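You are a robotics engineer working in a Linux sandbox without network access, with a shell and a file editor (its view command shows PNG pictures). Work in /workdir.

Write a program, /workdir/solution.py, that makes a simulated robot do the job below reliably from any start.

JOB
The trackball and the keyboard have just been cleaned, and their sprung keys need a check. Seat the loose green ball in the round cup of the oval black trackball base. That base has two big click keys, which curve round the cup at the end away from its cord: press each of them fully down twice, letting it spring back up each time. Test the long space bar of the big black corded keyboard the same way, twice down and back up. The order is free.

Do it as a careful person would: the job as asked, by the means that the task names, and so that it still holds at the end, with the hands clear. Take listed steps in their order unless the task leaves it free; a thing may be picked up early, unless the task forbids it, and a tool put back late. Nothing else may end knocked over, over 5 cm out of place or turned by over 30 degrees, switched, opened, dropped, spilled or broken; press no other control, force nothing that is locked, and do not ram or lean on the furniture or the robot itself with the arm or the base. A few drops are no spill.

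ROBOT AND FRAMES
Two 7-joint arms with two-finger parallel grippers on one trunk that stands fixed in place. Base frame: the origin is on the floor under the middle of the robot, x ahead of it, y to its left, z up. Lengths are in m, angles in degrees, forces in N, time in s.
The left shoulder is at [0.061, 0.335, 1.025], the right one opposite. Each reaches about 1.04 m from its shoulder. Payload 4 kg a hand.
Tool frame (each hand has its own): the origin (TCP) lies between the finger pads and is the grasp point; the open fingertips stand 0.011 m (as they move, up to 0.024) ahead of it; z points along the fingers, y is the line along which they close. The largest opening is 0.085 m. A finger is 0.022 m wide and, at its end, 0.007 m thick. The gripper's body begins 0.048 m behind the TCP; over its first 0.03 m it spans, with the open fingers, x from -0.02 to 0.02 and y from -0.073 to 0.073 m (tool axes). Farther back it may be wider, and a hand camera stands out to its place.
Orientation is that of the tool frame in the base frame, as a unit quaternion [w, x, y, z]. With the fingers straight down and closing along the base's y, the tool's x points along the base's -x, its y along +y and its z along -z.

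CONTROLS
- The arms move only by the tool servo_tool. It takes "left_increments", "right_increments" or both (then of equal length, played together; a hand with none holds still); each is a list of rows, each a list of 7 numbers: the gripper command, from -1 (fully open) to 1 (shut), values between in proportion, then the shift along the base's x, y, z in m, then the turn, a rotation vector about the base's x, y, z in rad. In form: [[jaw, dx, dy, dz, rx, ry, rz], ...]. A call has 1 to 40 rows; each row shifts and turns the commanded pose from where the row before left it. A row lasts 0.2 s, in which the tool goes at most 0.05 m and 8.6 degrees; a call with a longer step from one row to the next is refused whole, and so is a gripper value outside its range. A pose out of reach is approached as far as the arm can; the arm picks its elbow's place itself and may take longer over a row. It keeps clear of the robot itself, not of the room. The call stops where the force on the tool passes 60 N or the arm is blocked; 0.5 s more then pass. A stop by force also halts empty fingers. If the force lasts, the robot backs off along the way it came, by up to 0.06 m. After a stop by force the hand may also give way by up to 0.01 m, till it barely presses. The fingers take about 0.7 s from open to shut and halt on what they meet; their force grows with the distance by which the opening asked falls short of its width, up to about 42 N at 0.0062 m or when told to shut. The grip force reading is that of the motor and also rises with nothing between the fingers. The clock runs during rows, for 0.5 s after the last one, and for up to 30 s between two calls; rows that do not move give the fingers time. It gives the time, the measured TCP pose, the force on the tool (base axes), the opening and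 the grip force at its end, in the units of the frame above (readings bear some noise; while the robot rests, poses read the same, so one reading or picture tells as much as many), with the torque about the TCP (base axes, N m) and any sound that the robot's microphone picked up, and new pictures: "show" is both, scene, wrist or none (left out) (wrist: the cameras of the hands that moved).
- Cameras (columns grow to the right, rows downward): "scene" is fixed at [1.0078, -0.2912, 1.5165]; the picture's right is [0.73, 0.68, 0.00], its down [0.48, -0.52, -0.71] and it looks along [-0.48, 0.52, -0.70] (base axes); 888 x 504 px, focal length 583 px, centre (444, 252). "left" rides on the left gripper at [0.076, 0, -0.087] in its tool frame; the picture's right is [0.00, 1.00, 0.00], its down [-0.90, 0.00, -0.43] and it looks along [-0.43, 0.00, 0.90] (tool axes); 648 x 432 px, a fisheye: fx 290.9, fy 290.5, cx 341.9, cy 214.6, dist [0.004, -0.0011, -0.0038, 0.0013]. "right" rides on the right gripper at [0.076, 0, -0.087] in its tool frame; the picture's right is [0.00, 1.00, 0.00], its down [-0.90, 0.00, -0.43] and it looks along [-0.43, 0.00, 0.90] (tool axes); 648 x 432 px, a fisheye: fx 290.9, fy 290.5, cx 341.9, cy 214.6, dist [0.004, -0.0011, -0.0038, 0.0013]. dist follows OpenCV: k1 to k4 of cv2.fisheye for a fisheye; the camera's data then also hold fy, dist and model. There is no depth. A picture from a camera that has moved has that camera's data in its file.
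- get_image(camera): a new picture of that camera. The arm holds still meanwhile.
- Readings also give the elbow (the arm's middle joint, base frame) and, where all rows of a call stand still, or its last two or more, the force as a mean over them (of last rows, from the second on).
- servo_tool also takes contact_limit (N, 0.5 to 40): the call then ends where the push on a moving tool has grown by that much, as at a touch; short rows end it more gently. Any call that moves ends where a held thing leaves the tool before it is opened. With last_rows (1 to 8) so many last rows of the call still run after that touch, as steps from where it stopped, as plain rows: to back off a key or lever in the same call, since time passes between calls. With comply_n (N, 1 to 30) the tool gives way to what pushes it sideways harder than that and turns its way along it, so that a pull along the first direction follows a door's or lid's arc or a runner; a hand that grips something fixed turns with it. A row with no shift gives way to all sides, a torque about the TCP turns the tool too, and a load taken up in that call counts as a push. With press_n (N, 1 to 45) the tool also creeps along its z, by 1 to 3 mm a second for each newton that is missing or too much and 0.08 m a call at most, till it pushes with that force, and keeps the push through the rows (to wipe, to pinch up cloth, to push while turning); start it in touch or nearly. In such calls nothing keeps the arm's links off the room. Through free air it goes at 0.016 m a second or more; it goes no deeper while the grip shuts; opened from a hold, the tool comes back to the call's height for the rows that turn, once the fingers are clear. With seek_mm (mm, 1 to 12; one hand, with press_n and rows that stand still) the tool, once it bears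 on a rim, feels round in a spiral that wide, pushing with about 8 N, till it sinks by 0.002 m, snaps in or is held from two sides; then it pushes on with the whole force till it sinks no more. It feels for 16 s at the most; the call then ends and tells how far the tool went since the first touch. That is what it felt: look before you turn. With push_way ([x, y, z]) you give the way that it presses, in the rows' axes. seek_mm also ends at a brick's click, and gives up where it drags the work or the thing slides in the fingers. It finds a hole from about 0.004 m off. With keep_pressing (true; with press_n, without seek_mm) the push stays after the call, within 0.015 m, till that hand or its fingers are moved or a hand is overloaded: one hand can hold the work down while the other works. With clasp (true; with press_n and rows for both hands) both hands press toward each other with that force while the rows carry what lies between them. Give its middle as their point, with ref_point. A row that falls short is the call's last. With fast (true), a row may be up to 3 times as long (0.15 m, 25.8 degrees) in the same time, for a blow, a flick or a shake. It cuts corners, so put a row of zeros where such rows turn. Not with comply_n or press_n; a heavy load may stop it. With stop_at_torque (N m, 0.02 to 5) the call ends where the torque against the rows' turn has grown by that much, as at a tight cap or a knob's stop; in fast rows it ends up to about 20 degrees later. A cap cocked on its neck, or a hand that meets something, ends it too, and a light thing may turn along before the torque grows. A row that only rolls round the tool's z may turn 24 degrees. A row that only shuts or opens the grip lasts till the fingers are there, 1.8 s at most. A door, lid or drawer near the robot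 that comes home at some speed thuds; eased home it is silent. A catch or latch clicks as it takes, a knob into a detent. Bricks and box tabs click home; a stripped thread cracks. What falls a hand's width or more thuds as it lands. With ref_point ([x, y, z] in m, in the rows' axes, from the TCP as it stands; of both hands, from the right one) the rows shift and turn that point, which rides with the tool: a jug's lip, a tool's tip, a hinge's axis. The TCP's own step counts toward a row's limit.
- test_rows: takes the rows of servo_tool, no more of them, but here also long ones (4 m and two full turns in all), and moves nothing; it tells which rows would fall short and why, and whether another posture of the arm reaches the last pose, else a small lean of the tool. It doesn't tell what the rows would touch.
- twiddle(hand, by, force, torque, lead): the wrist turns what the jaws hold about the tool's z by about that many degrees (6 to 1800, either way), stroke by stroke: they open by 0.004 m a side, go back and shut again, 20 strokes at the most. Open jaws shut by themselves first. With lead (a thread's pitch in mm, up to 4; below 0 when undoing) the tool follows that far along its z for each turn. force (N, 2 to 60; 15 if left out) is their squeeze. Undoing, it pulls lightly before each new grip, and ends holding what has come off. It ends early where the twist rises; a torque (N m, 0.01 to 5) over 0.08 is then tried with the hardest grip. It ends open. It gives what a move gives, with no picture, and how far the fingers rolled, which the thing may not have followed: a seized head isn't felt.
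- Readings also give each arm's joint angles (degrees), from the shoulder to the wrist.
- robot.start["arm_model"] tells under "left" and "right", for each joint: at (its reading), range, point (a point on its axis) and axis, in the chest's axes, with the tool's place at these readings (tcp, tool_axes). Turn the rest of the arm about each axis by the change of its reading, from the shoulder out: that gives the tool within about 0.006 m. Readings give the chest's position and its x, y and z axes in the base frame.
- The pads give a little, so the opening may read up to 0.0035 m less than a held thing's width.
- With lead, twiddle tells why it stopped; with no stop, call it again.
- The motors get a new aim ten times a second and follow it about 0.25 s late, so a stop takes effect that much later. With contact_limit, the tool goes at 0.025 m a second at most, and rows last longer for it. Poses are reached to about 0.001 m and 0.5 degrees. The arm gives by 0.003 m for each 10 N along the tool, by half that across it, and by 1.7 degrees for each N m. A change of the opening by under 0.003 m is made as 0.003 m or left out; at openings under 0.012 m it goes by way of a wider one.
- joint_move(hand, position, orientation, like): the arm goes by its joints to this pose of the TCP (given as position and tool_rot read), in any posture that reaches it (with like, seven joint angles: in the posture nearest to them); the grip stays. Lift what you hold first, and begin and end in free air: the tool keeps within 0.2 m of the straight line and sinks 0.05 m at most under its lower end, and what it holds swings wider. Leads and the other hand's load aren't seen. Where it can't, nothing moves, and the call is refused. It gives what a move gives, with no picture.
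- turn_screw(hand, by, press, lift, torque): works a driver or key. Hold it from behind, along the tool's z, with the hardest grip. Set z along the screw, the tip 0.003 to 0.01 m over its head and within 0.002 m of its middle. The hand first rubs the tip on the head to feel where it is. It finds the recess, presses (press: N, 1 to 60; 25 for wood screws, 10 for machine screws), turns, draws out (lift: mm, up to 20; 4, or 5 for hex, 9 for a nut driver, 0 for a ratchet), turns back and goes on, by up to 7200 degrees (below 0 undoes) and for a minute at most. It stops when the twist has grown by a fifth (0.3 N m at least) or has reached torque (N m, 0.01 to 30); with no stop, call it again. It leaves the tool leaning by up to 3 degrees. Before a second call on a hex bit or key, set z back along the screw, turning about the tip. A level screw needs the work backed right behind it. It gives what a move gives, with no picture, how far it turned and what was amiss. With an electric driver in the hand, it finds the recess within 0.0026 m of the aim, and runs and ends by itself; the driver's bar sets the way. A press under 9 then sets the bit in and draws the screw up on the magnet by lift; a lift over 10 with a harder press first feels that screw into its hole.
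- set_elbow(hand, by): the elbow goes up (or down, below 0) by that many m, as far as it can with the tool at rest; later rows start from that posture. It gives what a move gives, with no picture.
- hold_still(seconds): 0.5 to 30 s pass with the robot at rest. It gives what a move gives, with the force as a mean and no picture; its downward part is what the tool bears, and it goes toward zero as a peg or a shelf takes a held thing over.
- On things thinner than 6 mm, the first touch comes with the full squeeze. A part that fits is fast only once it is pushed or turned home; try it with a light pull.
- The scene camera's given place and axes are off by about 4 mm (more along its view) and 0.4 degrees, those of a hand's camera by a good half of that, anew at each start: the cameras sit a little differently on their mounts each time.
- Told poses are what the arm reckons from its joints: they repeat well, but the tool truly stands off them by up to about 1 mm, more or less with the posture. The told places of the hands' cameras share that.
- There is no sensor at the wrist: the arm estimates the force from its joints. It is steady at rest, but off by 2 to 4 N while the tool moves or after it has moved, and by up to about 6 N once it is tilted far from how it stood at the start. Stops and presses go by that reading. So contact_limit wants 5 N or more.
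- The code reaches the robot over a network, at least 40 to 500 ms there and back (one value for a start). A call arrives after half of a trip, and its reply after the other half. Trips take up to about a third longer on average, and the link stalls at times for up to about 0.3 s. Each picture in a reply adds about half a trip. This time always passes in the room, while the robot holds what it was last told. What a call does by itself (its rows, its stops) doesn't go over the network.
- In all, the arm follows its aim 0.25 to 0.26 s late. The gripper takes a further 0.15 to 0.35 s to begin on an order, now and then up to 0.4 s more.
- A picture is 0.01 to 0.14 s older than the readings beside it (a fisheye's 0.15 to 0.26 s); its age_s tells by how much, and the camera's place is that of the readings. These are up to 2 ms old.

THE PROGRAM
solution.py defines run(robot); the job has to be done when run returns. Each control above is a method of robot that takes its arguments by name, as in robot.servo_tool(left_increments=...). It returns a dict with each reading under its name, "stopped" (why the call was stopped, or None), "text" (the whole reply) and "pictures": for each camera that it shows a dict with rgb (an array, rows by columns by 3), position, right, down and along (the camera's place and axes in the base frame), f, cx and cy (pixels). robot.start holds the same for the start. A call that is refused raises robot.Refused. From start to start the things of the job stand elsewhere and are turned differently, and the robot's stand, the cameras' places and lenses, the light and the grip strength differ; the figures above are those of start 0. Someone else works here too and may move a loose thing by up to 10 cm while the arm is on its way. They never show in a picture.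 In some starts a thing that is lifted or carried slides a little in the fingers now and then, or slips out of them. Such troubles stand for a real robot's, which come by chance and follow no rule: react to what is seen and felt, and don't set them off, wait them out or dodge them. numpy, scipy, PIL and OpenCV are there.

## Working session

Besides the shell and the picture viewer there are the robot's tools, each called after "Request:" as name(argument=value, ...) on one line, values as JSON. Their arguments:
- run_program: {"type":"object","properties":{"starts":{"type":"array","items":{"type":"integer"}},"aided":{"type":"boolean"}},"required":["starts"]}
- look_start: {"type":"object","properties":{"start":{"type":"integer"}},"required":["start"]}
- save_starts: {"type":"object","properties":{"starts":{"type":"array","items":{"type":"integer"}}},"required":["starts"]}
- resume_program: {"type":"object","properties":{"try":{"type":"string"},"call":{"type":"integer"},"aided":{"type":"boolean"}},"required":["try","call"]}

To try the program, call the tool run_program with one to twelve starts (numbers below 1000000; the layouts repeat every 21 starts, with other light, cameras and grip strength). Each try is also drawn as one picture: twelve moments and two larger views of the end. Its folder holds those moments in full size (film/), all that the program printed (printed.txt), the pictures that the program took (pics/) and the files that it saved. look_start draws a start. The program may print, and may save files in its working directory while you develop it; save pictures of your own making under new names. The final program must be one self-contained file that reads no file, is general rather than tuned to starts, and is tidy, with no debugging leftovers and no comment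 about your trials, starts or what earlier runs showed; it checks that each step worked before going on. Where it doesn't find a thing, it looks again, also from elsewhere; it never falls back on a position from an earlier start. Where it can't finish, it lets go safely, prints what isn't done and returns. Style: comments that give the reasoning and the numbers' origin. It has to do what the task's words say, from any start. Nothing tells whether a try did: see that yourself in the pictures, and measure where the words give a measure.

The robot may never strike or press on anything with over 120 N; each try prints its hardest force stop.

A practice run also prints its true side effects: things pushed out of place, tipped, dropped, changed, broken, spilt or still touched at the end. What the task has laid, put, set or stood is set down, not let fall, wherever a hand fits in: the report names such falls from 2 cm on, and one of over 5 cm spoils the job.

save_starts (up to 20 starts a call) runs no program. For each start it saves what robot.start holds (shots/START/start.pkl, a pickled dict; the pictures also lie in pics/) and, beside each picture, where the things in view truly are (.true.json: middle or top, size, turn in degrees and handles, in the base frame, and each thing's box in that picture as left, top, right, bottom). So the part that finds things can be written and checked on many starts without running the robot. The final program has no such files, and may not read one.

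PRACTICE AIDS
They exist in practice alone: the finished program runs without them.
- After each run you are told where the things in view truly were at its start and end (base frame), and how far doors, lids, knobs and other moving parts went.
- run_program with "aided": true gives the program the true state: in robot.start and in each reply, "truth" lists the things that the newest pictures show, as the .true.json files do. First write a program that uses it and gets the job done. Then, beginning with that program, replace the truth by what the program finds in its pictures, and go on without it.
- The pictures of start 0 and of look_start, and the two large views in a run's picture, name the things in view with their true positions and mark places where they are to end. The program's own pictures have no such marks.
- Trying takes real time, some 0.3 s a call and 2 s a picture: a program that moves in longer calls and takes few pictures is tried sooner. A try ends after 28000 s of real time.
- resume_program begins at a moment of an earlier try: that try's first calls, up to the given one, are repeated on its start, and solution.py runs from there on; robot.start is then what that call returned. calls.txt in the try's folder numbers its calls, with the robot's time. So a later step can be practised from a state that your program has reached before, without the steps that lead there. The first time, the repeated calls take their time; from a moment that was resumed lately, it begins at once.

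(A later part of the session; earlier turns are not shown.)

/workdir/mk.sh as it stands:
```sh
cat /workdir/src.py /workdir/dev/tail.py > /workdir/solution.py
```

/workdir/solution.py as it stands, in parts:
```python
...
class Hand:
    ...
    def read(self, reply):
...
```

```bash
cd /workdir && sed -n 330,660p src.py
```

```text
    """A point of the domed shell, `share` of the way from the ring to the edge."""
    radius = RING_RADIUS + share * (oval_radius(angle) - RING_RADIUS)
    z = RING_HEIGHT - (RING_HEIGHT - OVAL_HEIGHT) * share ** 1.7  # the power follows the dome's profile
    return np.stack(np.broadcast_arrays(radius * np.cos(angle), radius * np.sin(angle), z), -1)


def strokes(line):
    return np.stack([line[:-1], line[1:]], 1)


AROUND = np.linspace(0, 2 * np.pi, 61)
RIM = strokes(np.array([CUP_RADIUS * heading(a) + RIM_HEIGHT * UP for a in AROUND]))
RING, OVAL = strokes(shell_point(AROUND, 0.0)), strokes(shell_point(AROUND, 1.0))
# Three seams bound the two click keys: one to each side of the cup, one at the end away from the cord.
SEAMS = np.concatenate([strokes(shell_point(a, np.linspace(0.08, 0.95, 21))) for a in np.radians([90, 180, 270])])
BASE_LINES = np.concatenate([RIM, RING, OVAL, OVAL, SEAMS])  # the oval twice: other things are round too
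# Least fits. A line that is seen all along scores about 0.65, and half of the black outline is lost in shade.
# From afar clutter scores nearly as well, so such a find only tells where to look; the seams then decide.
BASE_FROM_AFAR, BASE_FROM_CLOSE, SEAMS_FROM_CLOSE = 0.22, 0.15, 0.35
SHELL = shell_point(*np.meshgrid(AROUND[::2], [0.2, 0.45, 0.7])).reshape(-1, 3)


def edge_field(rgb):
    """Edge directions as doubled angles (two channels), whatever the edges' contrast: the base is black on dark."""
    smooth = cv2.GaussianBlur(np.log(rgb + 20), (0, 0), 0.8)
    gx, gy = (cv2.Sobel(smooth, cv2.CV_32F, *order) for order in ((1, 0), (0, 1)))
    parts = np.stack([gx * gx - gy * gy, 2 * gx * gy, gx * gx + gy * gy], -1).sum(axis=2)
    parts = cv2.GaussianBlur(parts, (0, 0), 1.0)
    field = parts[..., :2] / (parts[..., 2:] + np.percentile(parts[..., 2], 60) + 1e-9)  # grain stays weak
    return field - cv2.GaussianBlur(field, (0, 0), 8)  # so that a striped patch doesn't count as a line


def sample(image, pixels):
    return ndimage.map_coordinates(image, [pixels[..., 1], pixels[..., 0]], order=1)


def line_support(view, field, lines):
    """Toward 1 where the picture has edges along these strokes, about 0 on plain or mottled ground."""
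    ends = view.project(lines)
    middle, way = ends.mean(axis=1), ends[:, 1] - ends[:, 0]
    twice = 2 * np.arctan2(way[:, 1], way[:, 0])
    return -np.mean(sample(field[..., 0], middle) * np.cos(twice) + sample(field[..., 1], middle) * np.sin(twice))


def dark_circles(view, middle, half):
    """The places round `middle`, on its level, that look most like the empty cup's rim."""
    cell = 0.002
    flat, places, seen = view.from_above(middle, half, cell)
    field = edge_field(flat) * seen[..., None]
    y, x = np.mgrid[-22:23, -22:23] * cell
    band, twice = np.exp(-0.5 * ((np.hypot(x, y) - CUP_RADIUS) / cell) ** 2), 2 * np.arctan2(y, x)
    circles = sum(cv2.filter2D(field[..., k], -1, band * wave(twice) / band.sum())
                  for k, wave in enumerate((np.cos, np.sin)))
    black = ((flat.max(axis=2) < 130) & (greenness(flat) < 0.1)).astype(np.float32)
    rows, cols = peaks(circles * (cv2.blur(black, (int(2 * RING_RADIUS / cell),) * 2) > 0.85), 9, 0.05)
    return places[rows[:25], cols[:25]]


def find_base(view, cups, desk):
    """The pose at which the base fits best with its cup near one of these places, how well it does there,
    and how well the seams of its keys do by themselves."""
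    field, tone = edge_field(view.rgb), np.log(cv2.GaussianBlur(view.rgb.max(axis=2), (0, 0), 0.8) + 20)

    def fit(x):
        pose = np.insert(x, 2, desk)
        shell = sample(tone, view.project(placed(SHELL, pose)))
        patchy = np.mean(np.abs(shell - np.median(shell)) > 0.45)  # more than the shading of a plain dome
        return line_support(view, field, placed(BASE_LINES, pose)) - patchy

    def refine(guess):
        simplex = guess + np.vstack([np.zeros(3), np.diag([0.002, 0.002, 0.06])])
        return minimize(lambda x: -fit(x), guess, method="Nelder-Mead",
                        options={"initial_simplex": simplex, "xatol": 2e-4, "fatol": 1e-3}).x

    # The base is nearly the same either way round, so the best yaw of each half turn stays in the running.
    guesses = [max((np.array([*cup[:2], yaw]) for yaw in half), key=fit)
               for cup in cups for half in np.radians(np.arange(0, 360, 4)).reshape(2, -1)]
    if not guesses:
        return None, 0.0, 0.0
    best = max(map(refine, sorted(guesses, key=fit)[-8:]), key=fit)
    pose = np.insert(best, 2, desk)
    return pose, fit(best), line_support(view, field, placed(SEAMS, pose))


# ------------------------------------------------------------------------------------------------ the hands

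def tool_axes(roll, lean):
    """The tool's orientation. Upright, its camera side faces the compass angle `roll`; then the fingers
    swing toward the level vector `lean` by that vector's length."""
    upright = Rotation.from_euler("z", roll).as_matrix() @ np.diag([1.0, -1.0, -1.0])
    return Rotation.from_rotvec(np.cross(lean, UP)).as_matrix() @ upright


class Hand:
    def __init__(self, robot, side):
        self.robot, self.side = robot, side
        self.jaw, self.camera_error = OPEN, np.zeros(6)
        model = robot.start["arm_model"][side]
        shoulder, elbow, wrist = (np.array(model["point"][joint]) for joint in (1, 3, 5))
        self.shoulder = robot.start["chest position"] + shoulder @ np.array(robot.start["chest axes"])
        self.length = np.linalg.norm(model["tcp"] - wrist)
        # 95 % of the stretched arm leaves the elbow bent by over 30 degrees, where the arm still steers well.
        self.reach = 0.95 * (np.linalg.norm(elbow - shoulder) + np.linalg.norm(wrist - elbow))
        self.senses = np.sign(np.array(model["axis"])[:, 2])  # the way in which an upright joint turns
        self.read(robot.start)

    def read(self, reply):
        w, x, y, z = reply[self.side + "_tool_rot"]
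        self.axes = Rotation.from_quat([x, y, z, w]).as_matrix()
        self.position = np.array(reply[self.side + "_position"], float)
        self.width = reply[self.side + "_width"]
        outward = self.axes[:, 2] * [1, 1, 0]
        self.lean = outward / max(np.linalg.norm(outward), 1e-9) * np.arccos(np.clip(-self.axes[2, 2], -1, 1))
        camera_side = Rotation.from_rotvec(np.cross(UP, self.lean)).apply(self.axes[:, 0])
        # The roll is kept unwrapped. Joint 7 is at zero with the camera facing away from the shoulder, so
        # rolls within 150 degrees of that, and all turns between them, stay inside its 175 degrees.
        rough = self.bearing(self.position) + self.senses[6] * np.radians(reply[self.side + "_joint angles"][6])
        self.roll = rough + wrap(np.arctan2(camera_side[1], camera_side[0]) - rough)

    def bearing(self, point):
        return np.arctan2(point[1] - self.shoulder[1], point[0] - self.shoulder[0])

    def roll_near(self, point, wanted):
        """The roll nearest to the compass angle `wanted` that joint 7 allows at that point."""
        return self.bearing(point) + np.clip(wrap(wanted - self.bearing(point)), *np.radians([-150, 150]))

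    def reaches(self, point):
        """Whether the fingers get there from above, leaning by 55 degrees at most."""
        lean = np.radians(55) * heading(self.bearing(point))
        return np.linalg.norm(point - self.length * tool_axes(0, lean)[:, 2] - self.shoulder) < self.reach

    def pose_for(self, point, offset, roll, least=0):
        """The TCP's place and the lean that bring the tool's point `offset` to `point`.

        The tool leans outward by `least` degrees, or by as much more as the wrist needs to stay in reach.
        """
        for angle in np.radians(np.arange(least, 56)):  # farther over, the gripper's body would meet the desk
            lean = angle * heading(self.bearing(point))
            axes = tool_axes(roll, lean)
            place = point - axes @ offset
            if np.linalg.norm(place - self.length * axes[:, 2] - self.shoulder) < self.reach:
                return place, lean
        raise Failed(f"{np.round(point, 2)} is out of the {self.side} hand's reach")

    def play(self, steps, **options):
        """Run rows of (shift, turn) with the present grip."""
        rows = [[float(v) for v in (self.jaw, *step)] for step in steps]
        reply = self.robot.servo_tool(**{self.side + "_increments": rows}, **options)
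        self.read(reply)
        return reply

    def glide(self, place, roll=None, lean=None, speed=0.2, **options):
        """Go straight to a pose, at 40 degrees a second at most. Gives the reason if the robot stopped."""
        turn = 0.0 if roll is None else roll - self.roll
        swing = np.zeros(3) if lean is None else lean - self.lean
        shift = place - self.position
        count = 1 + int(max(np.linalg.norm(shift) / (0.2 * speed), np.degrees(abs(turn) + np.linalg.norm(swing)) / 8))
        path = [tool_axes(self.roll + turn * s, self.lean + swing * s) for s in np.linspace(0, 1, count + 1)]
        steps = [[*shift / count, *Rotation.from_matrix(b @ a.T).as_rotvec()] for a, b in zip(path, path[1:])]
        for first in range(0, count, MAX_ROWS):
            stopped = self.play(steps[first:first + MAX_ROWS], **options)["stopped"]
            if stopped:
                return stopped
        return None

    def go(self, place, roll=None, lean=None, speed=0.2, within=0.004):
        """Go to a pose through free air and make sure of having arrived."""
        for _ in range(3):
            stopped = self.glide(place, roll, lean, speed)
            if stopped and "left the tool" not in stopped:  # that is no obstacle; who carries checks the grip
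                raise Failed(f"the {self.side} hand was {stopped}")
            if np.linalg.norm(self.position - place) < within:
                return
        if np.linalg.norm(self.position - place) > within + 0.001:  # poses are reached to about 1 mm
            raise Failed(f"the {self.side} hand fell short of {np.round(place, 3)}")

    def untwist(self):
        """Put the elbow up and the rolling joints near zero. From other postures they run into their stops."""
        bearing = self.bearing(self.position)
        x, y, z, w = Rotation.from_matrix(tool_axes(bearing, np.zeros(3))).as_quat().tolist()
        plain = [float(self.senses[0] * np.degrees(bearing)), 30, 0, 90, 0, 60, 0]
        try:
            self.read(self.robot.joint_move(hand=self.side, position=self.position.tolist(),
                                            orientation=[w, x, y, z], like=plain))
        except self.robot.Refused as trouble:
            print(f"the {self.side} arm keeps its posture: {trouble}")

    def rise_to(self, z):
        if self.position[2] < z - 0.01:
            self.go(np.array([*self.position[:2], z]), within=0.02)

    def grip(self, jaw):
        if jaw != self.jaw:
            self.jaw = jaw
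            self.play([np.zeros(6)] * 2)

    def view(self):
        # The picture is up to 0.26 s older than the pose told with it, so the arm has to be at rest by then.
        self.read(self.robot.hold_still(seconds=0.5))
        return View(self.robot.get_image(camera=self.side)["pictures"][self.side], self.camera_error)

    def look_at(self, point, distance, roll=None, least=0):
        """A picture of the point from that distance, on a sight line that passes clear of the fingers."""
        roll = self.bearing(point) if roll is None else self.roll_near(point, roll)
        # The camera looks 25 degrees toward the fingers and sees their tips at 35; 17 is in the open.
        sight = np.array([-np.sin(np.radians(17)), 0, np.cos(np.radians(17))])
        place, lean = self.pose_for(point, CAMERA_MOUNT + distance * sight, roll, least)
        self.go(place, roll, lean, within=0.02)
        return self.view()

    def park(self):
        """Draw back to beside the own shoulder, high up: out of the other hand's way and the camera's view."""
        place = self.shoulder + [0.25, 0.15 * np.sign(self.shoulder[1]), 0.1]
        twist = np.clip(self.roll - self.bearing(self.position), *np.radians([-120, 120]))
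        self.go(place, self.bearing(place) + twist, np.zeros(3), within=0.03)

    def sweep(self):
        """Pictures of the surroundings, taken at shoulder height from the half of the reach next to the robot."""
        self.rise_to(self.shoulder[2] + 0.05)
        self.untwist()
        for angle in np.radians([0, -45, 35]) * np.sign(self.shoulder[1]):
            for radius, lean in ((0.42, 15), (0.5, 45)):
                place = self.shoulder + radius * heading(angle) + 0.05 * UP
                self.go(place, angle, np.radians(lean) * heading(angle), within=0.03)
                yield self.view()


# -------------------------------------------------------------------------------------------------- the job

class Job:
    def __init__(self, robot):
        self.robot = robot
        self.hands = [Hand(robot, side) for side in ("left", "right")]
        self.hand = None                                # the one that does the work
        self.desk = None                                # its height
        self.keyboard = self.base = self.ball = None    # two poses and a point, as last seen
        self.grasp_width = None                         # the opening that the freshly taken ball left

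    def scene(self):
        return View(self.robot.get_image(camera="scene")["pictures"]["scene"])

    def rise(self):
        self.hand.rise_to(self.desk + TRAVEL_HEIGHT)

    # ---- rough places, from afar

    def within_reach(self, point):
        return any(np.linalg.norm(point[:3] - hand.shoulder) < hand.reach + hand.length for hand in self.hands)

    def spot_keyboard(self, view):
        desk = USUAL_DESK if self.desk is None else self.desk
        pose, count = find_keyboard(view, view.aim(desk + SPACE_HEIGHT), SEARCH_RANGE)
        return pose if count >= ENOUGH_LEGENDS and self.within_reach(pose) else None

    def spot_base(self, view):
        pose, fit, _ = find_base(view, dark_circles(view, view.aim(self.desk + RIM_HEIGHT), SEARCH_RANGE), self.desk)
        print("DBG spot base", pose, fit)
        return pose if fit > BASE_FROM_AFAR and self.within_reach(pose) else None

    def spot_ball(self, view):
        return next((ball for ball in balls_on_desk(view, self.desk) if self.within_reach(ball)), None)

    def overviews(self):
        """Pictures from ever more places, before a hand is chosen. The scene camera has the sharpest."""
        for camera in ("scene", "left", "right"):
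            yield View(self.robot.start["pictures"][camera])
        for hand in self.hands:
            hand.park()
        yield self.scene()
        for hand in self.hands:
            yield from hand.sweep()
            hand.park()

    def survey(self):
        """Find the three things roughly, then take the hand that reaches them best and park the other."""
        views = []
        for view in self.overviews():
            views.append(view)
            if self.keyboard is None:
                self.keyboard = self.spot_keyboard(view)
            if self.keyboard is not None:
                self.desk = self.keyboard[2] - SPACE_HEIGHT
                self.spot_trackball(views)
                if self.base is not None and self.ball is not None:
                    break
        if self.keyboard is None:  # then the ball's size has to tell the desk's height
            balls = [(np.linalg.norm(middle - view.position), middle[2] - BALL_RADIUS) for view in views
                     for middle, roundness in find_balls(view) if roundness > 0.75 and self.within_reach(middle)]
            if not balls:
                raise Failed("neither the keyboard nor the ball was found")
            self.desk = min(balls)[1]
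            self.spot_trackball(views)
        things = np.array([thing[:3] for thing in (self.keyboard, self.base, self.ball) if thing is not None])
        self.hand, spare = sorted(self.hands, key=lambda h: np.linalg.norm(things - h.shoulder, axis=1).max())
        spare.park()
        self.hand.untwist()
        print("DBG survey", self.keyboard, self.base, self.ball)

    def spot_trackball(self, views):
        """Look for what is still missing of base and ball in these views, and take them off the list."""
        while views:
            view = views.pop(0)
            self.base = self.spot_base(view) if self.base is None else self.base
            self.ball = self.spot_ball(view) if self.ball is None else self.ball

    def wide_views(self):
        """New pictures from ever more places, for a thing that is not where it was last seen."""
        self.hand.rise_to(self.desk + 2 * TRAVEL_HEIGHT)
        yield self.scene()
        yield self.hand.view()
        self.hand.park()
        yield self.scene()
        yield from self.hand.sweep()

    def find(self, name, last_seen, spot, inspect):
        """What `inspect` measures from close by: where the thing was last seen, else wherever `spot` sees it."""
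        for rough in itertools.chain([last_seen], map(spot, self.wide_views())):
            if rough is not None and self.hand.reaches(rough[:3]):
                self.rise()
                found = inspect(rough)
                if found is not None:
                    return found
        raise Failed(f"the {name} was not found within reach")

    # ---- exact places, from close by

    def inspect_keyboard(self, rough):
        """The keyboard's pose from three views, which also calibrate the hand's camera."""
        hand = self.hand
        # From 0.27 m over its middle the whole keyboard is in the picture, so no fit can be off by a key.
        middle = placed(LEGENDS.mean(axis=0), rough)
```

```bash
cd /workdir && sed -n 660,960p src.py; cat dev/tail.py; cat dev/rep.py
```

```text
        middle = placed(LEGENDS.mean(axis=0), rough)
        first = hand.look_at(middle, 0.27, rough[3] + np.pi / 2)
        pose, count = find_keyboard(first, middle, 0.5)
        print("DBG kb", pose, count)
        if count < ENOUGH_LEGENDS:
            return None
        # Two more over the letters, half a turn apart; the hand ends in the one that twists its wrist less.
        letters = placed([0, 1.5 * KEY_PITCH, 0], pose)
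        rolls = sorted((pose[3], pose[3] + np.pi), key=lambda r: -abs(wrap(r - hand.bearing(letters))))
        pose, error = calibrate([first] + [hand.look_at(letters, 0.21, roll) for roll in rolls], pose)
        if pose is not None:
            hand.camera_error, self.desk = error, pose[2] - SPACE_HEIGHT
            print("DBG cal", pose, error)
        return pose

    def base_at(self, view, cups):
        """The base's pose, if this close view shows its outline and its keys' seams round one of these places."""
        pose, fit, seams = find_base(view, cups, self.desk)
        print("DBG base", pose, fit, seams)
        return pose if fit > BASE_FROM_CLOSE and seams > SEAMS_FROM_CLOSE else None

    def base_near(self, view, rough):
        return self.base_at(view, dark_circles(view, np.array([*rough[:2], self.desk + RIM_HEIGHT]), 0.2))

    def cup_views(self, rough):
        """Close pictures of the base. A slanting view shows the dome's edges best; glare may hide them from one side."""
        cup = np.array([*rough[:2], self.desk + RIM_HEIGHT])
        for distance, turn in ((0.22, 0), (0.28, 0.5)):
            yield self.hand.look_at(cup, distance, self.hand.bearing(cup) + turn, least=15)

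    def inspect_base(self, rough):
        poses = (self.base_near(view, rough) for view in self.cup_views(rough))
        return next((pose for pose in poses if pose is not None), None)

    def inspect_ball(self, rough):
        return self.spot_ball(self.hand.look_at(rough, 0.24))

    def measure_base(self):
        self.base = self.find("trackball base", self.base, self.spot_base, self.inspect_base)

    # ---- the keys

    def press(self, top):
        """One stroke on the key that the shut fingers meet with the TCP at about `top`, right below it.

        Gives how far below `top` it ended, or None unless the key clicked and then stopped the finger.
        """
        hand = self.hand
        hand.go(top + 0.012 * UP, speed=0.05, within=0.002)  # twice the doubt about the key's height
        # A click key's travel is hardly more than the arm's 1 mm of unsteadiness, so it chatters under a
        # finger that bounces or lingers: creep down, then leave at once with the longest row there is.
        down, lift, still = ([0, 0, z, 0, 0, 0] for z in (-0.0008, HOVER, 0))
        reply = hand.play([down] * (MAX_ROWS - 3) + [lift, still, still], contact_limit=TOUCH, last_rows=3)
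        if hand.position[2] < top[2]:  # a touch at the very end of the creep ends the call before the lift
            hand.go(hand.position + HOVER * UP)
        print("DBG press", reply["stopped"], reply.get("heard"), "a touch" in reply["text"], round(1000 * (top[2] + HOVER - hand.position[2]), 1))
        if "click" in reply.get("heard", "") and "a touch" in reply["text"]:
            return top[2] + HOVER - hand.position[2]
        return None

    def press_twice(self, aims):
        """Two good strokes, going on to the next aim after a miss. Gives the depth of the last.

        The finger leaves the key altogether after each; a key that stuck down would not click again.
        """
        strokes_done = 0
        for top in aims:
            while (depth := self.press(top)) is not None:
                strokes_done += 1
                if strokes_done == 2:
                    return depth
        raise Failed(f"only {strokes_done} of the 2 strokes could be confirmed")

    def space_bar_aims(self):
        """Each time anew: measure the keyboard, bring the shut fingers over the bar, give the TCP's place on it."""
        hand = self.hand
        for along in (0, 0.015, -0.015):  # near the middle, where the long bar doesn't tilt
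            hand.grip(OPEN)
            self.keyboard = self.find("keyboard", self.keyboard, self.spot_keyboard, self.inspect_keyboard)
            hand.grip(SHUT)
            # The last view left the fingers closing across the bar, where they are 14 mm thick. Set 3 mm toward
            # its free front edge, they may be 6 mm off before they graze the next row of keys.
            top, lean = hand.pose_for(placed([along, -0.003, 0], self.keyboard), SHUT_TIP, hand.roll)
            hand.go(top + HOVER * UP, lean=lean)
            # Should it have been moved meanwhile, the stroke would meet other keys: look once more.
            if keyboard_still_at(hand.view(), self.keyboard):
                yield top

    def test_space_bar(self):
        too_high = self.press_twice(self.space_bar_aims()) - SPACE_TRAVEL
        # Views from above can't tell a low keyboard from a low camera, but the touch does.
        self.desk -= too_high
        self.hand.camera_error[:3] += too_high * FINGERS_IN_CAMERA
        print("DBG desk", self.desk)

    def click_key_aims(self, side):
        """The same for the click key on that side (1 or -1) of the base's long axis."""
        hand = self.hand
        for angle in side * np.radians([140, 150, 130]):  # from the cord; a key spans 90 to 180, some 35 mm wide
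            self.measure_base()
            hand.grip(SHUT)
            # Fingertips that skid make the key chatter. They hold best with their width along its slope, and
            # about halfway out; on a key that faces the arm, farther out, where it is as steep as they lean.
            bearing = hand.bearing(self.base)
            downhill = self.base[3] + angle - bearing
            spot = placed(shell_point(angle, 0.45 + 0.3 * max(0, -np.cos(downhill))), self.base)
            roll = bearing + wrap(2 * downhill) / 2  # the nearer of the two rolls, half a turn apart
            top, lean = hand.pose_for(spot, SHUT_TIP, roll, least=15)
            top += 0.004 * UP  # they land flat, or on a corner up to 9 mm sooner
            hand.go(top + HOVER * UP, roll, lean)
            yield top

    def test_click_key(self, side):
        self.press_twice(self.click_key_aims(side))

    # ---- the ball

    def seat(self):
        """Where the ball's middle is when it sits in the cup."""
        return np.array([*self.base[:2], self.desk + CUP_FLOOR + BALL_RADIUS])

    def holding(self):
        # The pads give, so the opening reads up to 3.5 mm under the ball's width.
        return self.hand.jaw == SHUT and abs(self.hand.width - 2 * BALL_RADIUS) < 0.005

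    def room(self, points):
        """The level distance from each point to the trackball base or the keyboard."""
        x, y, _ = seen_from(self.base, points).T
        room = np.hypot(x, y) - oval_radius(np.arctan2(y, x))
        if self.keyboard is not None:
            local = seen_from(self.keyboard, points)[:, :2]
            room = np.minimum(room, np.linalg.norm(local - np.clip(local, KEYBOARD_LOW, KEYBOARD_HIGH), axis=1))
        return room

    def grasp_roll(self):
        """The roll that leaves the open fingers most room beside the ball; past 4 cm, the least twisted."""
        bearing = self.hand.bearing(self.ball)

        def merit(roll):
            finger = (FULL_OPENING / 2 + FINGER_THICKNESS) * heading(roll + np.pi / 2)
            return min(self.room([self.ball + finger, self.ball - finger]).min(), 0.04) - 0.005 * abs(roll - bearing)
        return max(bearing + np.radians(np.arange(-90, 91, 5)), key=merit)

    def pick_ball(self):
        """Take the ball from above. False if the fingers don't hold it."""
        hand = self.hand
        hand.grip(OPEN)
        seen = None
        # The ball may be moved or still roll, so the hand goes down only after two pictures agree.
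        for _ in range(12):
            self.ball = self.find("ball", self.ball, self.spot_ball, self.inspect_ball) if seen is None else seen
            roll = self.grasp_roll()
            place, lean = hand.pose_for(self.ball, HELD, roll)
            hand.go(place + 2 * BALL_RADIUS * UP, roll, lean)  # the fingertips are 2 cm over the ball
            seen = self.spot_ball(hand.view())
            print("DBG ball", self.ball, seen)
            if seen is not None and np.linalg.norm(seen - self.ball) < 0.003:
                break
        else:
            raise Failed("the ball does not come to rest")
        self.ball = seen
        place, lean = hand.pose_for(self.ball, HELD, roll)
        if hand.glide(place, roll, lean, speed=0.025, contact_limit=TOUCH + 2) and hand.position[2] > place[2] + 0.003:
            return False
        hand.grip(SHUT)
        self.grasp_width = hand.width
        return self.holding()

    def route(self):
        """The corners of the ball's shortest way to the cup that leads round the keyboard, not over its keys."""
        if self.keyboard is None:
            return []
        (left, front), (right, back) = KEYBOARD_LOW - 0.045, KEYBOARD_HIGH + 0.045  # the ball's radius and a margin
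        ring = placed([[left, front, 0], [right, front, 0], [right, back, 0], [left, back, 0]], self.keyboard)
        ways = [[]] + [[ring[(first + turn * i) % 4] for i in range(count)]
                       for first in range(4) for turn in (1, -1) for count in (1, 2, 3)]

        def cost(way):
            points = seen_from(self.keyboard, [self.ball, *way, self.seat()])[:, :2]
            track = np.concatenate([np.linspace(a, b, 50) for a, b in zip(points, points[1:])])
            over_keys = np.all((track > KEYBOARD_LOW - 0.02) & (track < KEYBOARD_HIGH + 0.02), axis=1).sum()
            return over_keys + np.linalg.norm(np.diff(points, axis=0), axis=1).sum()
        return min(ways, key=cost)

    def carry_to(self, point, height, roll=None, speed=0.08, least=0):
        """Bring the held ball over a point, its underside that high over the desk. False unless it is still firm."""
        goal = np.array([*point[:2], self.desk + BALL_RADIUS + height])
        roll = self.hand.bearing(goal) if roll is None else roll
        place, lean = self.hand.pose_for(goal, HELD, roll, least)
        stopped = self.hand.glide(place, roll, lean, speed)
        # The pads are flat, so the opening shrinks only once the ball has slid down to hang from their ends.
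        return not stopped and self.hand.width > self.grasp_width - 0.001

    def carry_ball(self):
        """Carry the ball over the cup, low enough that a slip does no harm. False if it has to be taken anew."""
        # It may slide by 12 mm before the opening tells, and even then passes over the 11 mm wrist rest.
        low = self.ball[2] - BALL_RADIUS - self.desk + 0.024
        high = RIM_HEIGHT + 0.012
        corners = [self.ball] + self.route()
        back = (corners[-1] - self.seat()) * [1, 1, 0]
        beside = self.seat() + back * min(1, 0.12 / np.linalg.norm(back))  # just clear of the base's shell
        # The base is loose too. From 0.1 m short of it, leaning by 30 degrees, the camera sees it past the ball.
        lookout = self.seat() - 0.1 * heading(self.hand.bearing(self.seat()))
        if not (self.carry_to(self.ball, low, self.hand.roll, speed=0.04)
                and all(self.carry_to(point, low) for point in corners[1:] + [beside])
                and self.carry_to(beside, high) and self.carry_to(lookout, high, least=30)):
            return False
        pose = self.base_near(self.hand.view(), self.base)
        if pose is None or np.linalg.norm(pose[:2] - self.base[:2]) > 0.008:
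            self.measure_base()
        return self.carry_to(self.seat(), high) or self.holding()  # over the cup, any hold will do

    def set_down(self, depth):
        """Lower the held ball, by `depth` at most, till it or the fingertips touch; then ease the grip."""
        hand = self.hand
        hand.glide(hand.position - depth * UP, speed=0.01, contact_limit=TOUCH)
        if self.holding():
            print("DBG set down", hand.position)
            hand.go(hand.position + 0.0015 * UP)  # unload the fingers, lest they drag what they stand on
        hand.grip(1 - 2 * (2 * BALL_RADIUS + 0.012) / FULL_OPENING)  # 6 mm a side: they still fence the ball in

    def lower_ball(self):
        # The cup is too narrow for the fingers. They land on its rim with the ball already 15 mm down
        # in it, and it slides home over the last centimetre.
        hand, roll = self.hand, self.hand.bearing(self.seat())
        place, lean = hand.pose_for(self.seat(), HELD, roll)
        if not hand.glide(place + 0.025 * UP, roll, lean, speed=0.025, contact_limit=TOUCH + 2) and self.holding():
            print("DBG place", place)
            self.set_down(0.028)

    def let_go(self):
        """Leave the hand empty, open and over the things, without letting the ball fall."""
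        if self.holding():
            self.set_down(self.hand.position[2] - self.desk)
        self.rise()
        self.hand.grip(OPEN)

    def ball_seated(self):
        """Whether a close picture shows the base, wherever it stands now, with the ball down in its cup."""
        level = self.seat()[2]
        for view in self.cup_views(self.base):
            for middle, _ in find_balls(view):
                ball = view.at_height(middle, level)
                pose = self.base_at(view, [ball]) if abs(middle[2] - level) < 0.025 else None  # by its size
                print("DBG seated", middle - self.seat(), None if pose is None else ball - pose[:3])
                # The cup leaves the ball 1.5 mm of play; perched anywhere else it would be 2 cm off or more.
                if pose is not None and np.linalg.norm(ball[:2] - pose[:2]) < 0.006:
                    return True
        return False

    def seat_ball(self):
        if self.base is None:
            self.measure_base()
        for _ in range(6):
            if self.pick_ball() and self.carry_ball():
                self.lower_ball()
            else:
                print("DBG lost")
            self.ball = self.hand.position + self.hand.axes @ HELD
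            self.ball[2] = self.desk + BALL_RADIUS  # if it got away, the search begins under the hand
            self.let_go()
            if np.linalg.norm(self.ball[:2] - self.base[:2]) < 2 * CUP_RADIUS:  # it may even have slipped into it
                if self.ball_seated():
                    return
                self.measure_base()
        raise Failed("the ball did not end in the cup")

    def finish(self):
        self.let_go()
        self.hand.park()


def run(robot):
    job = Job(robot)
    try:
        job.survey()
    except (Failed, robot.Refused) as trouble:
        print(f"NOT DONE: the whole job: {trouble}")
        return
    steps = {"space bar pressed twice": job.test_space_bar,
             "left click key pressed twice": lambda: job.test_click_key(1),
             "right click key pressed twice": lambda: job.test_click_key(-1),
             "ball seated": job.seat_ball,
             "hands clear": job.finish}
    for name, step in steps.items():
        try:
            step()
            print(f"done: {name}")
        except (Failed, robot.Refused) as trouble:
            print(f"NOT DONE: {name}: {trouble}")


# ---- development wrapper
_run, _log, _print = run, open("log.txt", "w"), print
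np.set_printoptions(precision=4, suppress=True, linewidth=200)


def print(*a):
    _print(*a, file=_log, flush=True)
    if not str(a[0]).startswith("DBG"):
        _print(*a)


class _Spy:
    def __init__(self, robot):
        self._r, self.n, self.pics = robot, 0, []

    def __getattr__(self, name):
        f = getattr(self._r, name)
        if name in ("start", "Refused"):
            return f

        def call(**kw):
            r = f(**kw)
            self.n += 1
            side = kw.get("hand") or ("left" if "left_increments" in kw else "right" if "right_increments" in kw else None)
            if side:
                print("DBG", self.n, name[:5], r["time_s"], side[0], np.array(r[side + "_position"]), r[side + "_width"], r[side + "_force"],
                      np.round(r[side + "_joint angles"]).astype(int), (r["stopped"] or "")[:110], r.get("heard", ""))
            elif name != "hold_still" or r.get("heard"):
                print("DBG", self.n, name, kw, r.get("time_s"), r.get("heard", ""))
            for c, p in (r.get("pictures") or {}).items():
                self.pics.append((self.n, c, p))
            if "truth" in r:
                for t in r["truth"]:
                    if "ball" in t["name"] and "base" not in t["name"]:
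                        if name != "hold_still":
                            print("DBG    truth ball", t.get("centre"))
                    if abs(t.get("now", 0)) > 1e-4:
                        print("DBG    truth", t["name"], t["now"])
            return r
        return call


def run(robot):
    import pickle
    spy = _Spy(robot)
    try:
        _run(spy)
    finally:
        pickle.dump(spy.pics, open("pics.pkl", "wb"))
import sys,re,glob,os
for d in sorted(glob.glob(f'/workdir/runs/{sys.argv[1]}_start*'),key=lambda p:int(p.split('start')[-1])):
    print('==',os.path.basename(d))
    last=None
    for l in open(d+'/log.txt'):
        l=l.rstrip()
        if 'truth ball' in l:
            if 'None' not in l:
                last=l.split('ball')[1]
            continue
        if re.match(r'DBG \d+ ',l):
            if re.search(r'stopped|thud|left the',l) and 'changed by as much' not in l: print(l[:220])
            continue
        if re.match(sys.argv[2] if len(sys.argv)>2 else '.',l[4:]) or not l.startswith('DBG'): print(l[4:160] if l.startswith('DBG') else l)
```

```bash
cd /workdir && sh mk.sh && python3 -c "import ast;ast.parse(open('solution.py').read())" && tail -5 solution.py
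```

```text
    spy = _Spy(robot)
    try:
        _run(spy)
    finally:
        pickle.dump(spy.pics, open("pics.pkl", "wb"))
```

Request:
run_program(starts=[40,41,42,43,44,45,46,47,48,49,50,51])

```text
start 40: the program ran to its end; ended at 143 s after 66 calls; force stops 0; side effects: none; picture: runs/032_start40/film.png
truly, at the start (base frame, m): trackball ball middle [0.376, 0.479, 0.791], turned -175.0 degrees; trackball cup top [0.923, 0.101, 0.775], turned -45.0 degrees; right click key middle [0.913, 0.056, 0.783], slid to -0.0 (shut 0.0, open 0.001); left click key middle [0.877, 0.102, 0.783], slid to -0.0 (shut 0.0, open 0.001); space key middle [0.522, 0.36, 0.788], slid to -0.0 (shut 0.0, open 0.004); letter x key middle [0.495, 0.416, 0.789], slid to -0.0 (shut 0.0, open 0.004); alt key middle [0.473, 0.411, 0.788], slid to -0.0 (shut 0.0, open 0.004); letter c key middle [0.508, 0.402, 0.789], slid to -0.0 (shut 0.0, open 0.004); letter z key middle [0.482, 0.43, 0.789], slid to -0.0 (shut 0.0, open 0.004); letter d key middle [0.516, 0.422, 0.79], slid to -0.0 (shut 0.0, open 0.004); letter s key middle [0.503, 0.436, 0.79], slid to -0.0 (shut 0.0, open 0.004); system key middle [0.457, 0.429, 0.788], slid to -0.0 (shut 0.0, open 0.004); letter v key middle [0.521, 0.388, 0.789], slid to -0.0 (shut 0.0, open 0.004); letter f key middle [0.529, 0.408, 0.79], slid to -0.0 (shut 0.0, open 0.004); letter a key middle [0.489, 0.45, 0.79], slid to -0.0 (shut 0.0, open 0.004); letter e key middle [0.526, 0.439, 0.791], slid to -0.0 (shut 0.0, open 0.004)
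truly, at the end (base frame, m): trackball ball middle [0.922, 0.1, 0.802], turned 168.0 degrees; trackball cup top [0.922, 0.101, 0.775], turned -45.0 degrees; right click key middle [0.912, 0.056, 0.783], slid to -0.0 (shut 0.0, open 0.001); left click key middle [0.876, 0.102, 0.783], slid to -0.0 (shut 0.0, open 0.001); space key middle [0.522, 0.36, 0.788], slid to -0.0 (shut 0.0, open 0.004); control key middle [0.44, 0.446, 0.788], slid to -0.0 (shut 0.0, open 0.004); shift key middle [0.461, 0.452, 0.789], slid to -0.0 (shut 0.0, open 0.004); system key middle [0.457, 0.429, 0.788], slid to -0.0 (shut 0.0, open 0.004); caps key middle [0.471, 0.469, 0.79], slid to -0.0 (shut 0.0, open 0.004); tab key middle [0.484, 0.484, 0.791], slid to -0.0 (shut 0.0, open 0.004); backtick key middle [0.494, 0.5, 0.792], slid to -0.0 (shut 0.0, open 0.004); letter z key middle [0.482, 0.43, 0.789], slid to -0.0 (shut 0.0, open 0.004); letter a key middle [0.489, 0.45, 0.79], slid to -0.0 (shut 0.0, open 0.004); alt key middle [0.473, 0.411, 0.788], slid to -0.0 (shut 0.0, open 0.004); letter q key middle [0.5, 0.466, 0.791], slid to -0.0 (shut 0.0, open 0.004); one key middle [0.507, 0.486, 0.792], slid to -0.0 (shut 0.0, open 0.004)
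truly, parts that move: right click key slides from 0 (shut) to 1 (open) mm: -0 at the start, -0 to -0 on the way, -0 at the end; left click key slides from 0 (shut) to 1 (open) mm: -0 at the start, -0 to -0 on the way, -0 at the end; space key slides from 0 (shut) to 4 (open) mm: -0 at the start, -0 to -0 on the way, -0 at the end; letter x key slides from 0 (shut) to 4 (open) mm: -0 at the start, -0 to -0 on the way, -0 at the end; alt key slides from 0 (shut) to 4 (open) mm: -0 at the start, -0 to -0 on the way, -0 at the end; letter c key slides from 0 (shut) to 4 (open) mm: -0 at the start, -0 to -0 on the way, -0 at the end; letter z key slides from 0 (shut) to 4 (open) mm: -0 at the start, -0 to -0 on the way, -0 at the end; letter d key slides from 0 (shut) to 4 (open) mm: -0 at the start, -0 to -0 on the way, -0 at the end
done: space bar pressed twice
done: left click key pressed twice
done: right click key pressed twice
done: ball seated
done: hands clear

start 41: the program ran to its end; ended at 136 s after 65 calls; force stops 0; side effects: none; picture: runs/032_start41/film.png
truly, at the start (base frame, m): trackball ball middle [0.514, 0.251, 0.791], turned -171.0 degrees; trackball cup top [0.888, 0.136, 0.775], turned -45.0 degrees; right click key middle [0.878, 0.091, 0.783], slid to -0.0 (shut 0.0, open 0.001); left click key middle [0.842, 0.137, 0.783], slid to -0.0 (shut 0.0, open 0.001); space key middle [0.487, 0.395, 0.788], slid to -0.0 (shut 0.0, open 0.004); six key middle [0.538, 0.453, 0.792], slid to -0.0 (shut 0.0, open 0.004); five key middle [0.524, 0.466, 0.792], slid to -0.0 (shut 0.0, open 0.004); letter t key middle [0.517, 0.446, 0.791], slid to -0.0 (shut 0.0, open 0.004); letter y key middle [0.53, 0.433, 0.791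], slid to -0.0 (shut 0.0, open 0.004); letter r key middle [0.504, 0.46, 0.791], slid to -0.0 (shut 0.0, open 0.004); seven key middle [0.551, 0.439, 0.792], slid to -0.0 (shut 0.0, open 0.004); four key middle [0.511, 0.48, 0.792], slid to -0.0 (shut 0.0, open 0.004); letter g key middle [0.507, 0.43, 0.79], slid to -0.0 (shut 0.0, open 0.004); f-four key middle [0.542, 0.483, 0.793], slid to -0.0 (shut 0.0, open 0.004); letter f key middle [0.493, 0.444, 0.79], slid to -0.0 (shut 0.0, open 0.004); f-five key middle [0.561, 0.462, 0.793], slid to -0.0 (shut 0.0, open 0.004)
truly, at the end (base frame, m): trackball ball middle [0.886, 0.137, 0.802], turned 164.0 degrees; trackball cup top [0.887, 0.137, 0.775], turned -45.0 degrees; right click key middle [0.876, 0.092, 0.783], slid to -0.0 (shut 0.0, open 0.001); left click key middle [0.84, 0.138, 0.783], slid to -0.0 (shut 0.0, open 0.001); space key middle [0.487, 0.395, 0.788], slid to -0.0 (shut 0.0, open 0.004); control key middle [0.405, 0.481, 0.788], slid to -0.0 (shut 0.0, open 0.004); shift key middle [0.425, 0.487, 0.789], slid to -0.0 (shut 0.0, open 0.004); system key middle [0.421, 0.464, 0.788], slid to -0.0 (shut 0.0, open 0.004); caps key middle [0.436, 0.504, 0.79], slid to -0.0 (shut 0.0, open 0.004); alt key middle [0.438, 0.447, 0.788], slid to -0.0 (shut 0.0, open 0.004); tab key middle [0.448, 0.519, 0.791], slid to -0.0 (shut 0.0, open 0.004); letter z key middle [0.447, 0.465, 0.789], slid to -0.0 (shut 0.0, open 0.004); letter a key middle [0.454, 0.485, 0.79], slid to -0.0 (shut 0.0, open 0.004); backtick key middle [0.459, 0.536, 0.792], slid to -0.0 (shut 0.0, open 0.004); letter q key middle [0.465, 0.502, 0.791], slid to -0.0 (shut 0.0, open 0.004); letter x key middle [0.46, 0.451,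 0.789], slid to -0.0 (shut 0.0, open 0.004)
truly, parts that move: right click key slides from 0 (shut) to 1 (open) mm: -0 at the start, -0 to -0 on the way, -0 at the end; left click key slides from 0 (shut) to 1 (open) mm: -0 at the start, -0 to -0 on the way, -0 at the end; space key slides from 0 (shut) to 4 (open) mm: -0 at the start, -0 to -0 on the way, -0 at the end; six key slides from 0 (shut) to 4 (open) mm: -0 at the start, -0 to -0 on the way, -0 at the end; five key slides from 0 (shut) to 4 (open) mm: -0 at the start, -0 to -0 on the way, -0 at the end; letter t key slides from 0 (shut) to 4 (open) mm: -0 at the start, -0 to -0 on the way, -0 at the end; letter y key slides from 0 (shut) to 4 (open) mm: -0 at the start, -0 to -0 on the way, -0 at the end; letter r key slides from 0 (shut) to 4 (open) mm: -0 at the start, -0 to -0 on the way, -0 at the end
done: space bar pressed twice
done: left click key pressed twice
done: right click key pressed twice
done: ball seated
done: hands clear

start 42: the program ran to its end; ended at 141 s after 65 calls; force stops 0; side effects: none; picture: runs/032_start42/film.png
truly, at the start (base frame, m): trackball ball middle [0.436, 0.323, 0.791], turned 97.0 degrees; trackball cup top [0.888, 0.137, 0.775], turned -45.0 degrees; right click key middle [0.877, 0.091, 0.783], slid to -0.0 (shut 0.0, open 0.001); left click key middle [0.841, 0.138, 0.783], slid to -0.0 (shut 0.0, open 0.001); space key middle [0.487, 0.395, 0.788], slid to -0.0 (shut 0.0, open 0.004); second alt key middle [0.536, 0.343, 0.788], slid to -0.0 (shut 0.0, open 0.004); letter m key middle [0.525, 0.382, 0.789], slid to -0.0 (shut 0.0, open 0.004); function key middle [0.552, 0.326, 0.788], slid to -0.0 (shut 0.0, open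 0.004); letter n key middle [0.512, 0.396, 0.789], slid to -0.0 (shut 0.0, open 0.004); comma key middle [0.538, 0.368, 0.789], slid to -0.0 (shut 0.0, open 0.004); letter b key middle [0.499, 0.41, 0.789], slid to -0.0 (shut 0.0, open 0.004); dot key middle [0.552, 0.355, 0.789], slid to -0.0 (shut 0.0, open 0.004); letter v key middle [0.486, 0.424, 0.789], slid to -0.0 (shut 0.0, open 0.004); slash key middle [0.565, 0.341, 0.789], slid to -0.0 (shut 0.0, open 0.004); menu key middle [0.569, 0.309, 0.788], slid to -0.0 (shut 0.0, open 0.004); letter j key middle [0.533, 0.402, 0.79], slid to -0.0 (shut 0.0, open 0.004)
truly, at the end (base frame, m): trackball ball middle [0.888, 0.136, 0.802], turned 75.0 degrees; trackball cup top [0.888, 0.137, 0.775], turned -45.0 degrees; right click key middle [0.878, 0.092, 0.783], slid to -0.0 (shut 0.0, open 0.001); left click key middle [0.842, 0.138, 0.783], slid to -0.0 (shut 0.0, open 0.001); space key middle [0.487, 0.395, 0.788], slid to -0.0 (shut 0.0, open 0.004); control key middle [0.405, 0.481, 0.788], slid to -0.0 (shut 0.0, open 0.004); system key middle [0.421, 0.464, 0.788], slid to -0.0 (shut 0.0, open 0.004); shift key middle [0.425, 0.488, 0.789], slid to -0.0 (shut 0.0, open 0.004); caps key middle [0.436, 0.504, 0.79], slid to -0.0 (shut 0.0, open 0.004); alt key middle [0.438, 0.447, 0.788], slid to -0.0 (shut 0.0, open 0.004); letter z key middle [0.447, 0.465, 0.789], slid to -0.0 (shut 0.0, open 0.004); tab key middle [0.448, 0.519, 0.791], slid to -0.0 (shut 0.0, open 0.004); letter a key middle [0.454, 0.485, 0.79], slid to -0.0 (shut 0.0, open 0.004); letter x key middle [0.46, 0.451, 0.789], slid to -0.0 (shut 0.0, open 0.004); letter q key middle [0.464, 0.502, 0.791], slid to -0.0 (shut 0.0,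 open 0.004); backtick key middle [0.459, 0.536, 0.792], slid to -0.0 (shut 0.0, open 0.004)
truly, parts that move: right click key slides from 0 (shut) to 1 (open) mm: -0 at the start, -0 to -0 on the way, -0 at the end; left click key slides from 0 (shut) to 1 (open) mm: -0 at the start, -0 to -0 on the way, -0 at the end; space key slides from 0 (shut) to 4 (open) mm: -0 at the start, -0 to -0 on the way, -0 at the end; second alt key slides from 0 (shut) to 4 (open) mm: -0 at the start, -0 to -0 on the way, -0 at the end; letter m key slides from 0 (shut) to 4 (open) mm: -0 at the start, -0 to -0 on the way, -0 at the end; function key slides from 0 (shut) to 4 (open) mm: -0 at the start, -0 to -0 on the way, -0 at the end; letter n key slides from 0 (shut) to 4 (open) mm: -0 at the start, -0 to -0 on the way, -0 at the end; comma key slides from 0 (shut) to 4 (open) mm: -0 at the start, -0 to -0 on the way, -0 at the end
done: space bar pressed twice
done: left click key pressed twice
done: right click key pressed twice
done: ball seated
done: hands clear

start 43: the program ran to its end; ended at 168 s after 65 calls; force stops 0; side effects: none; picture: runs/032_start43/film.png
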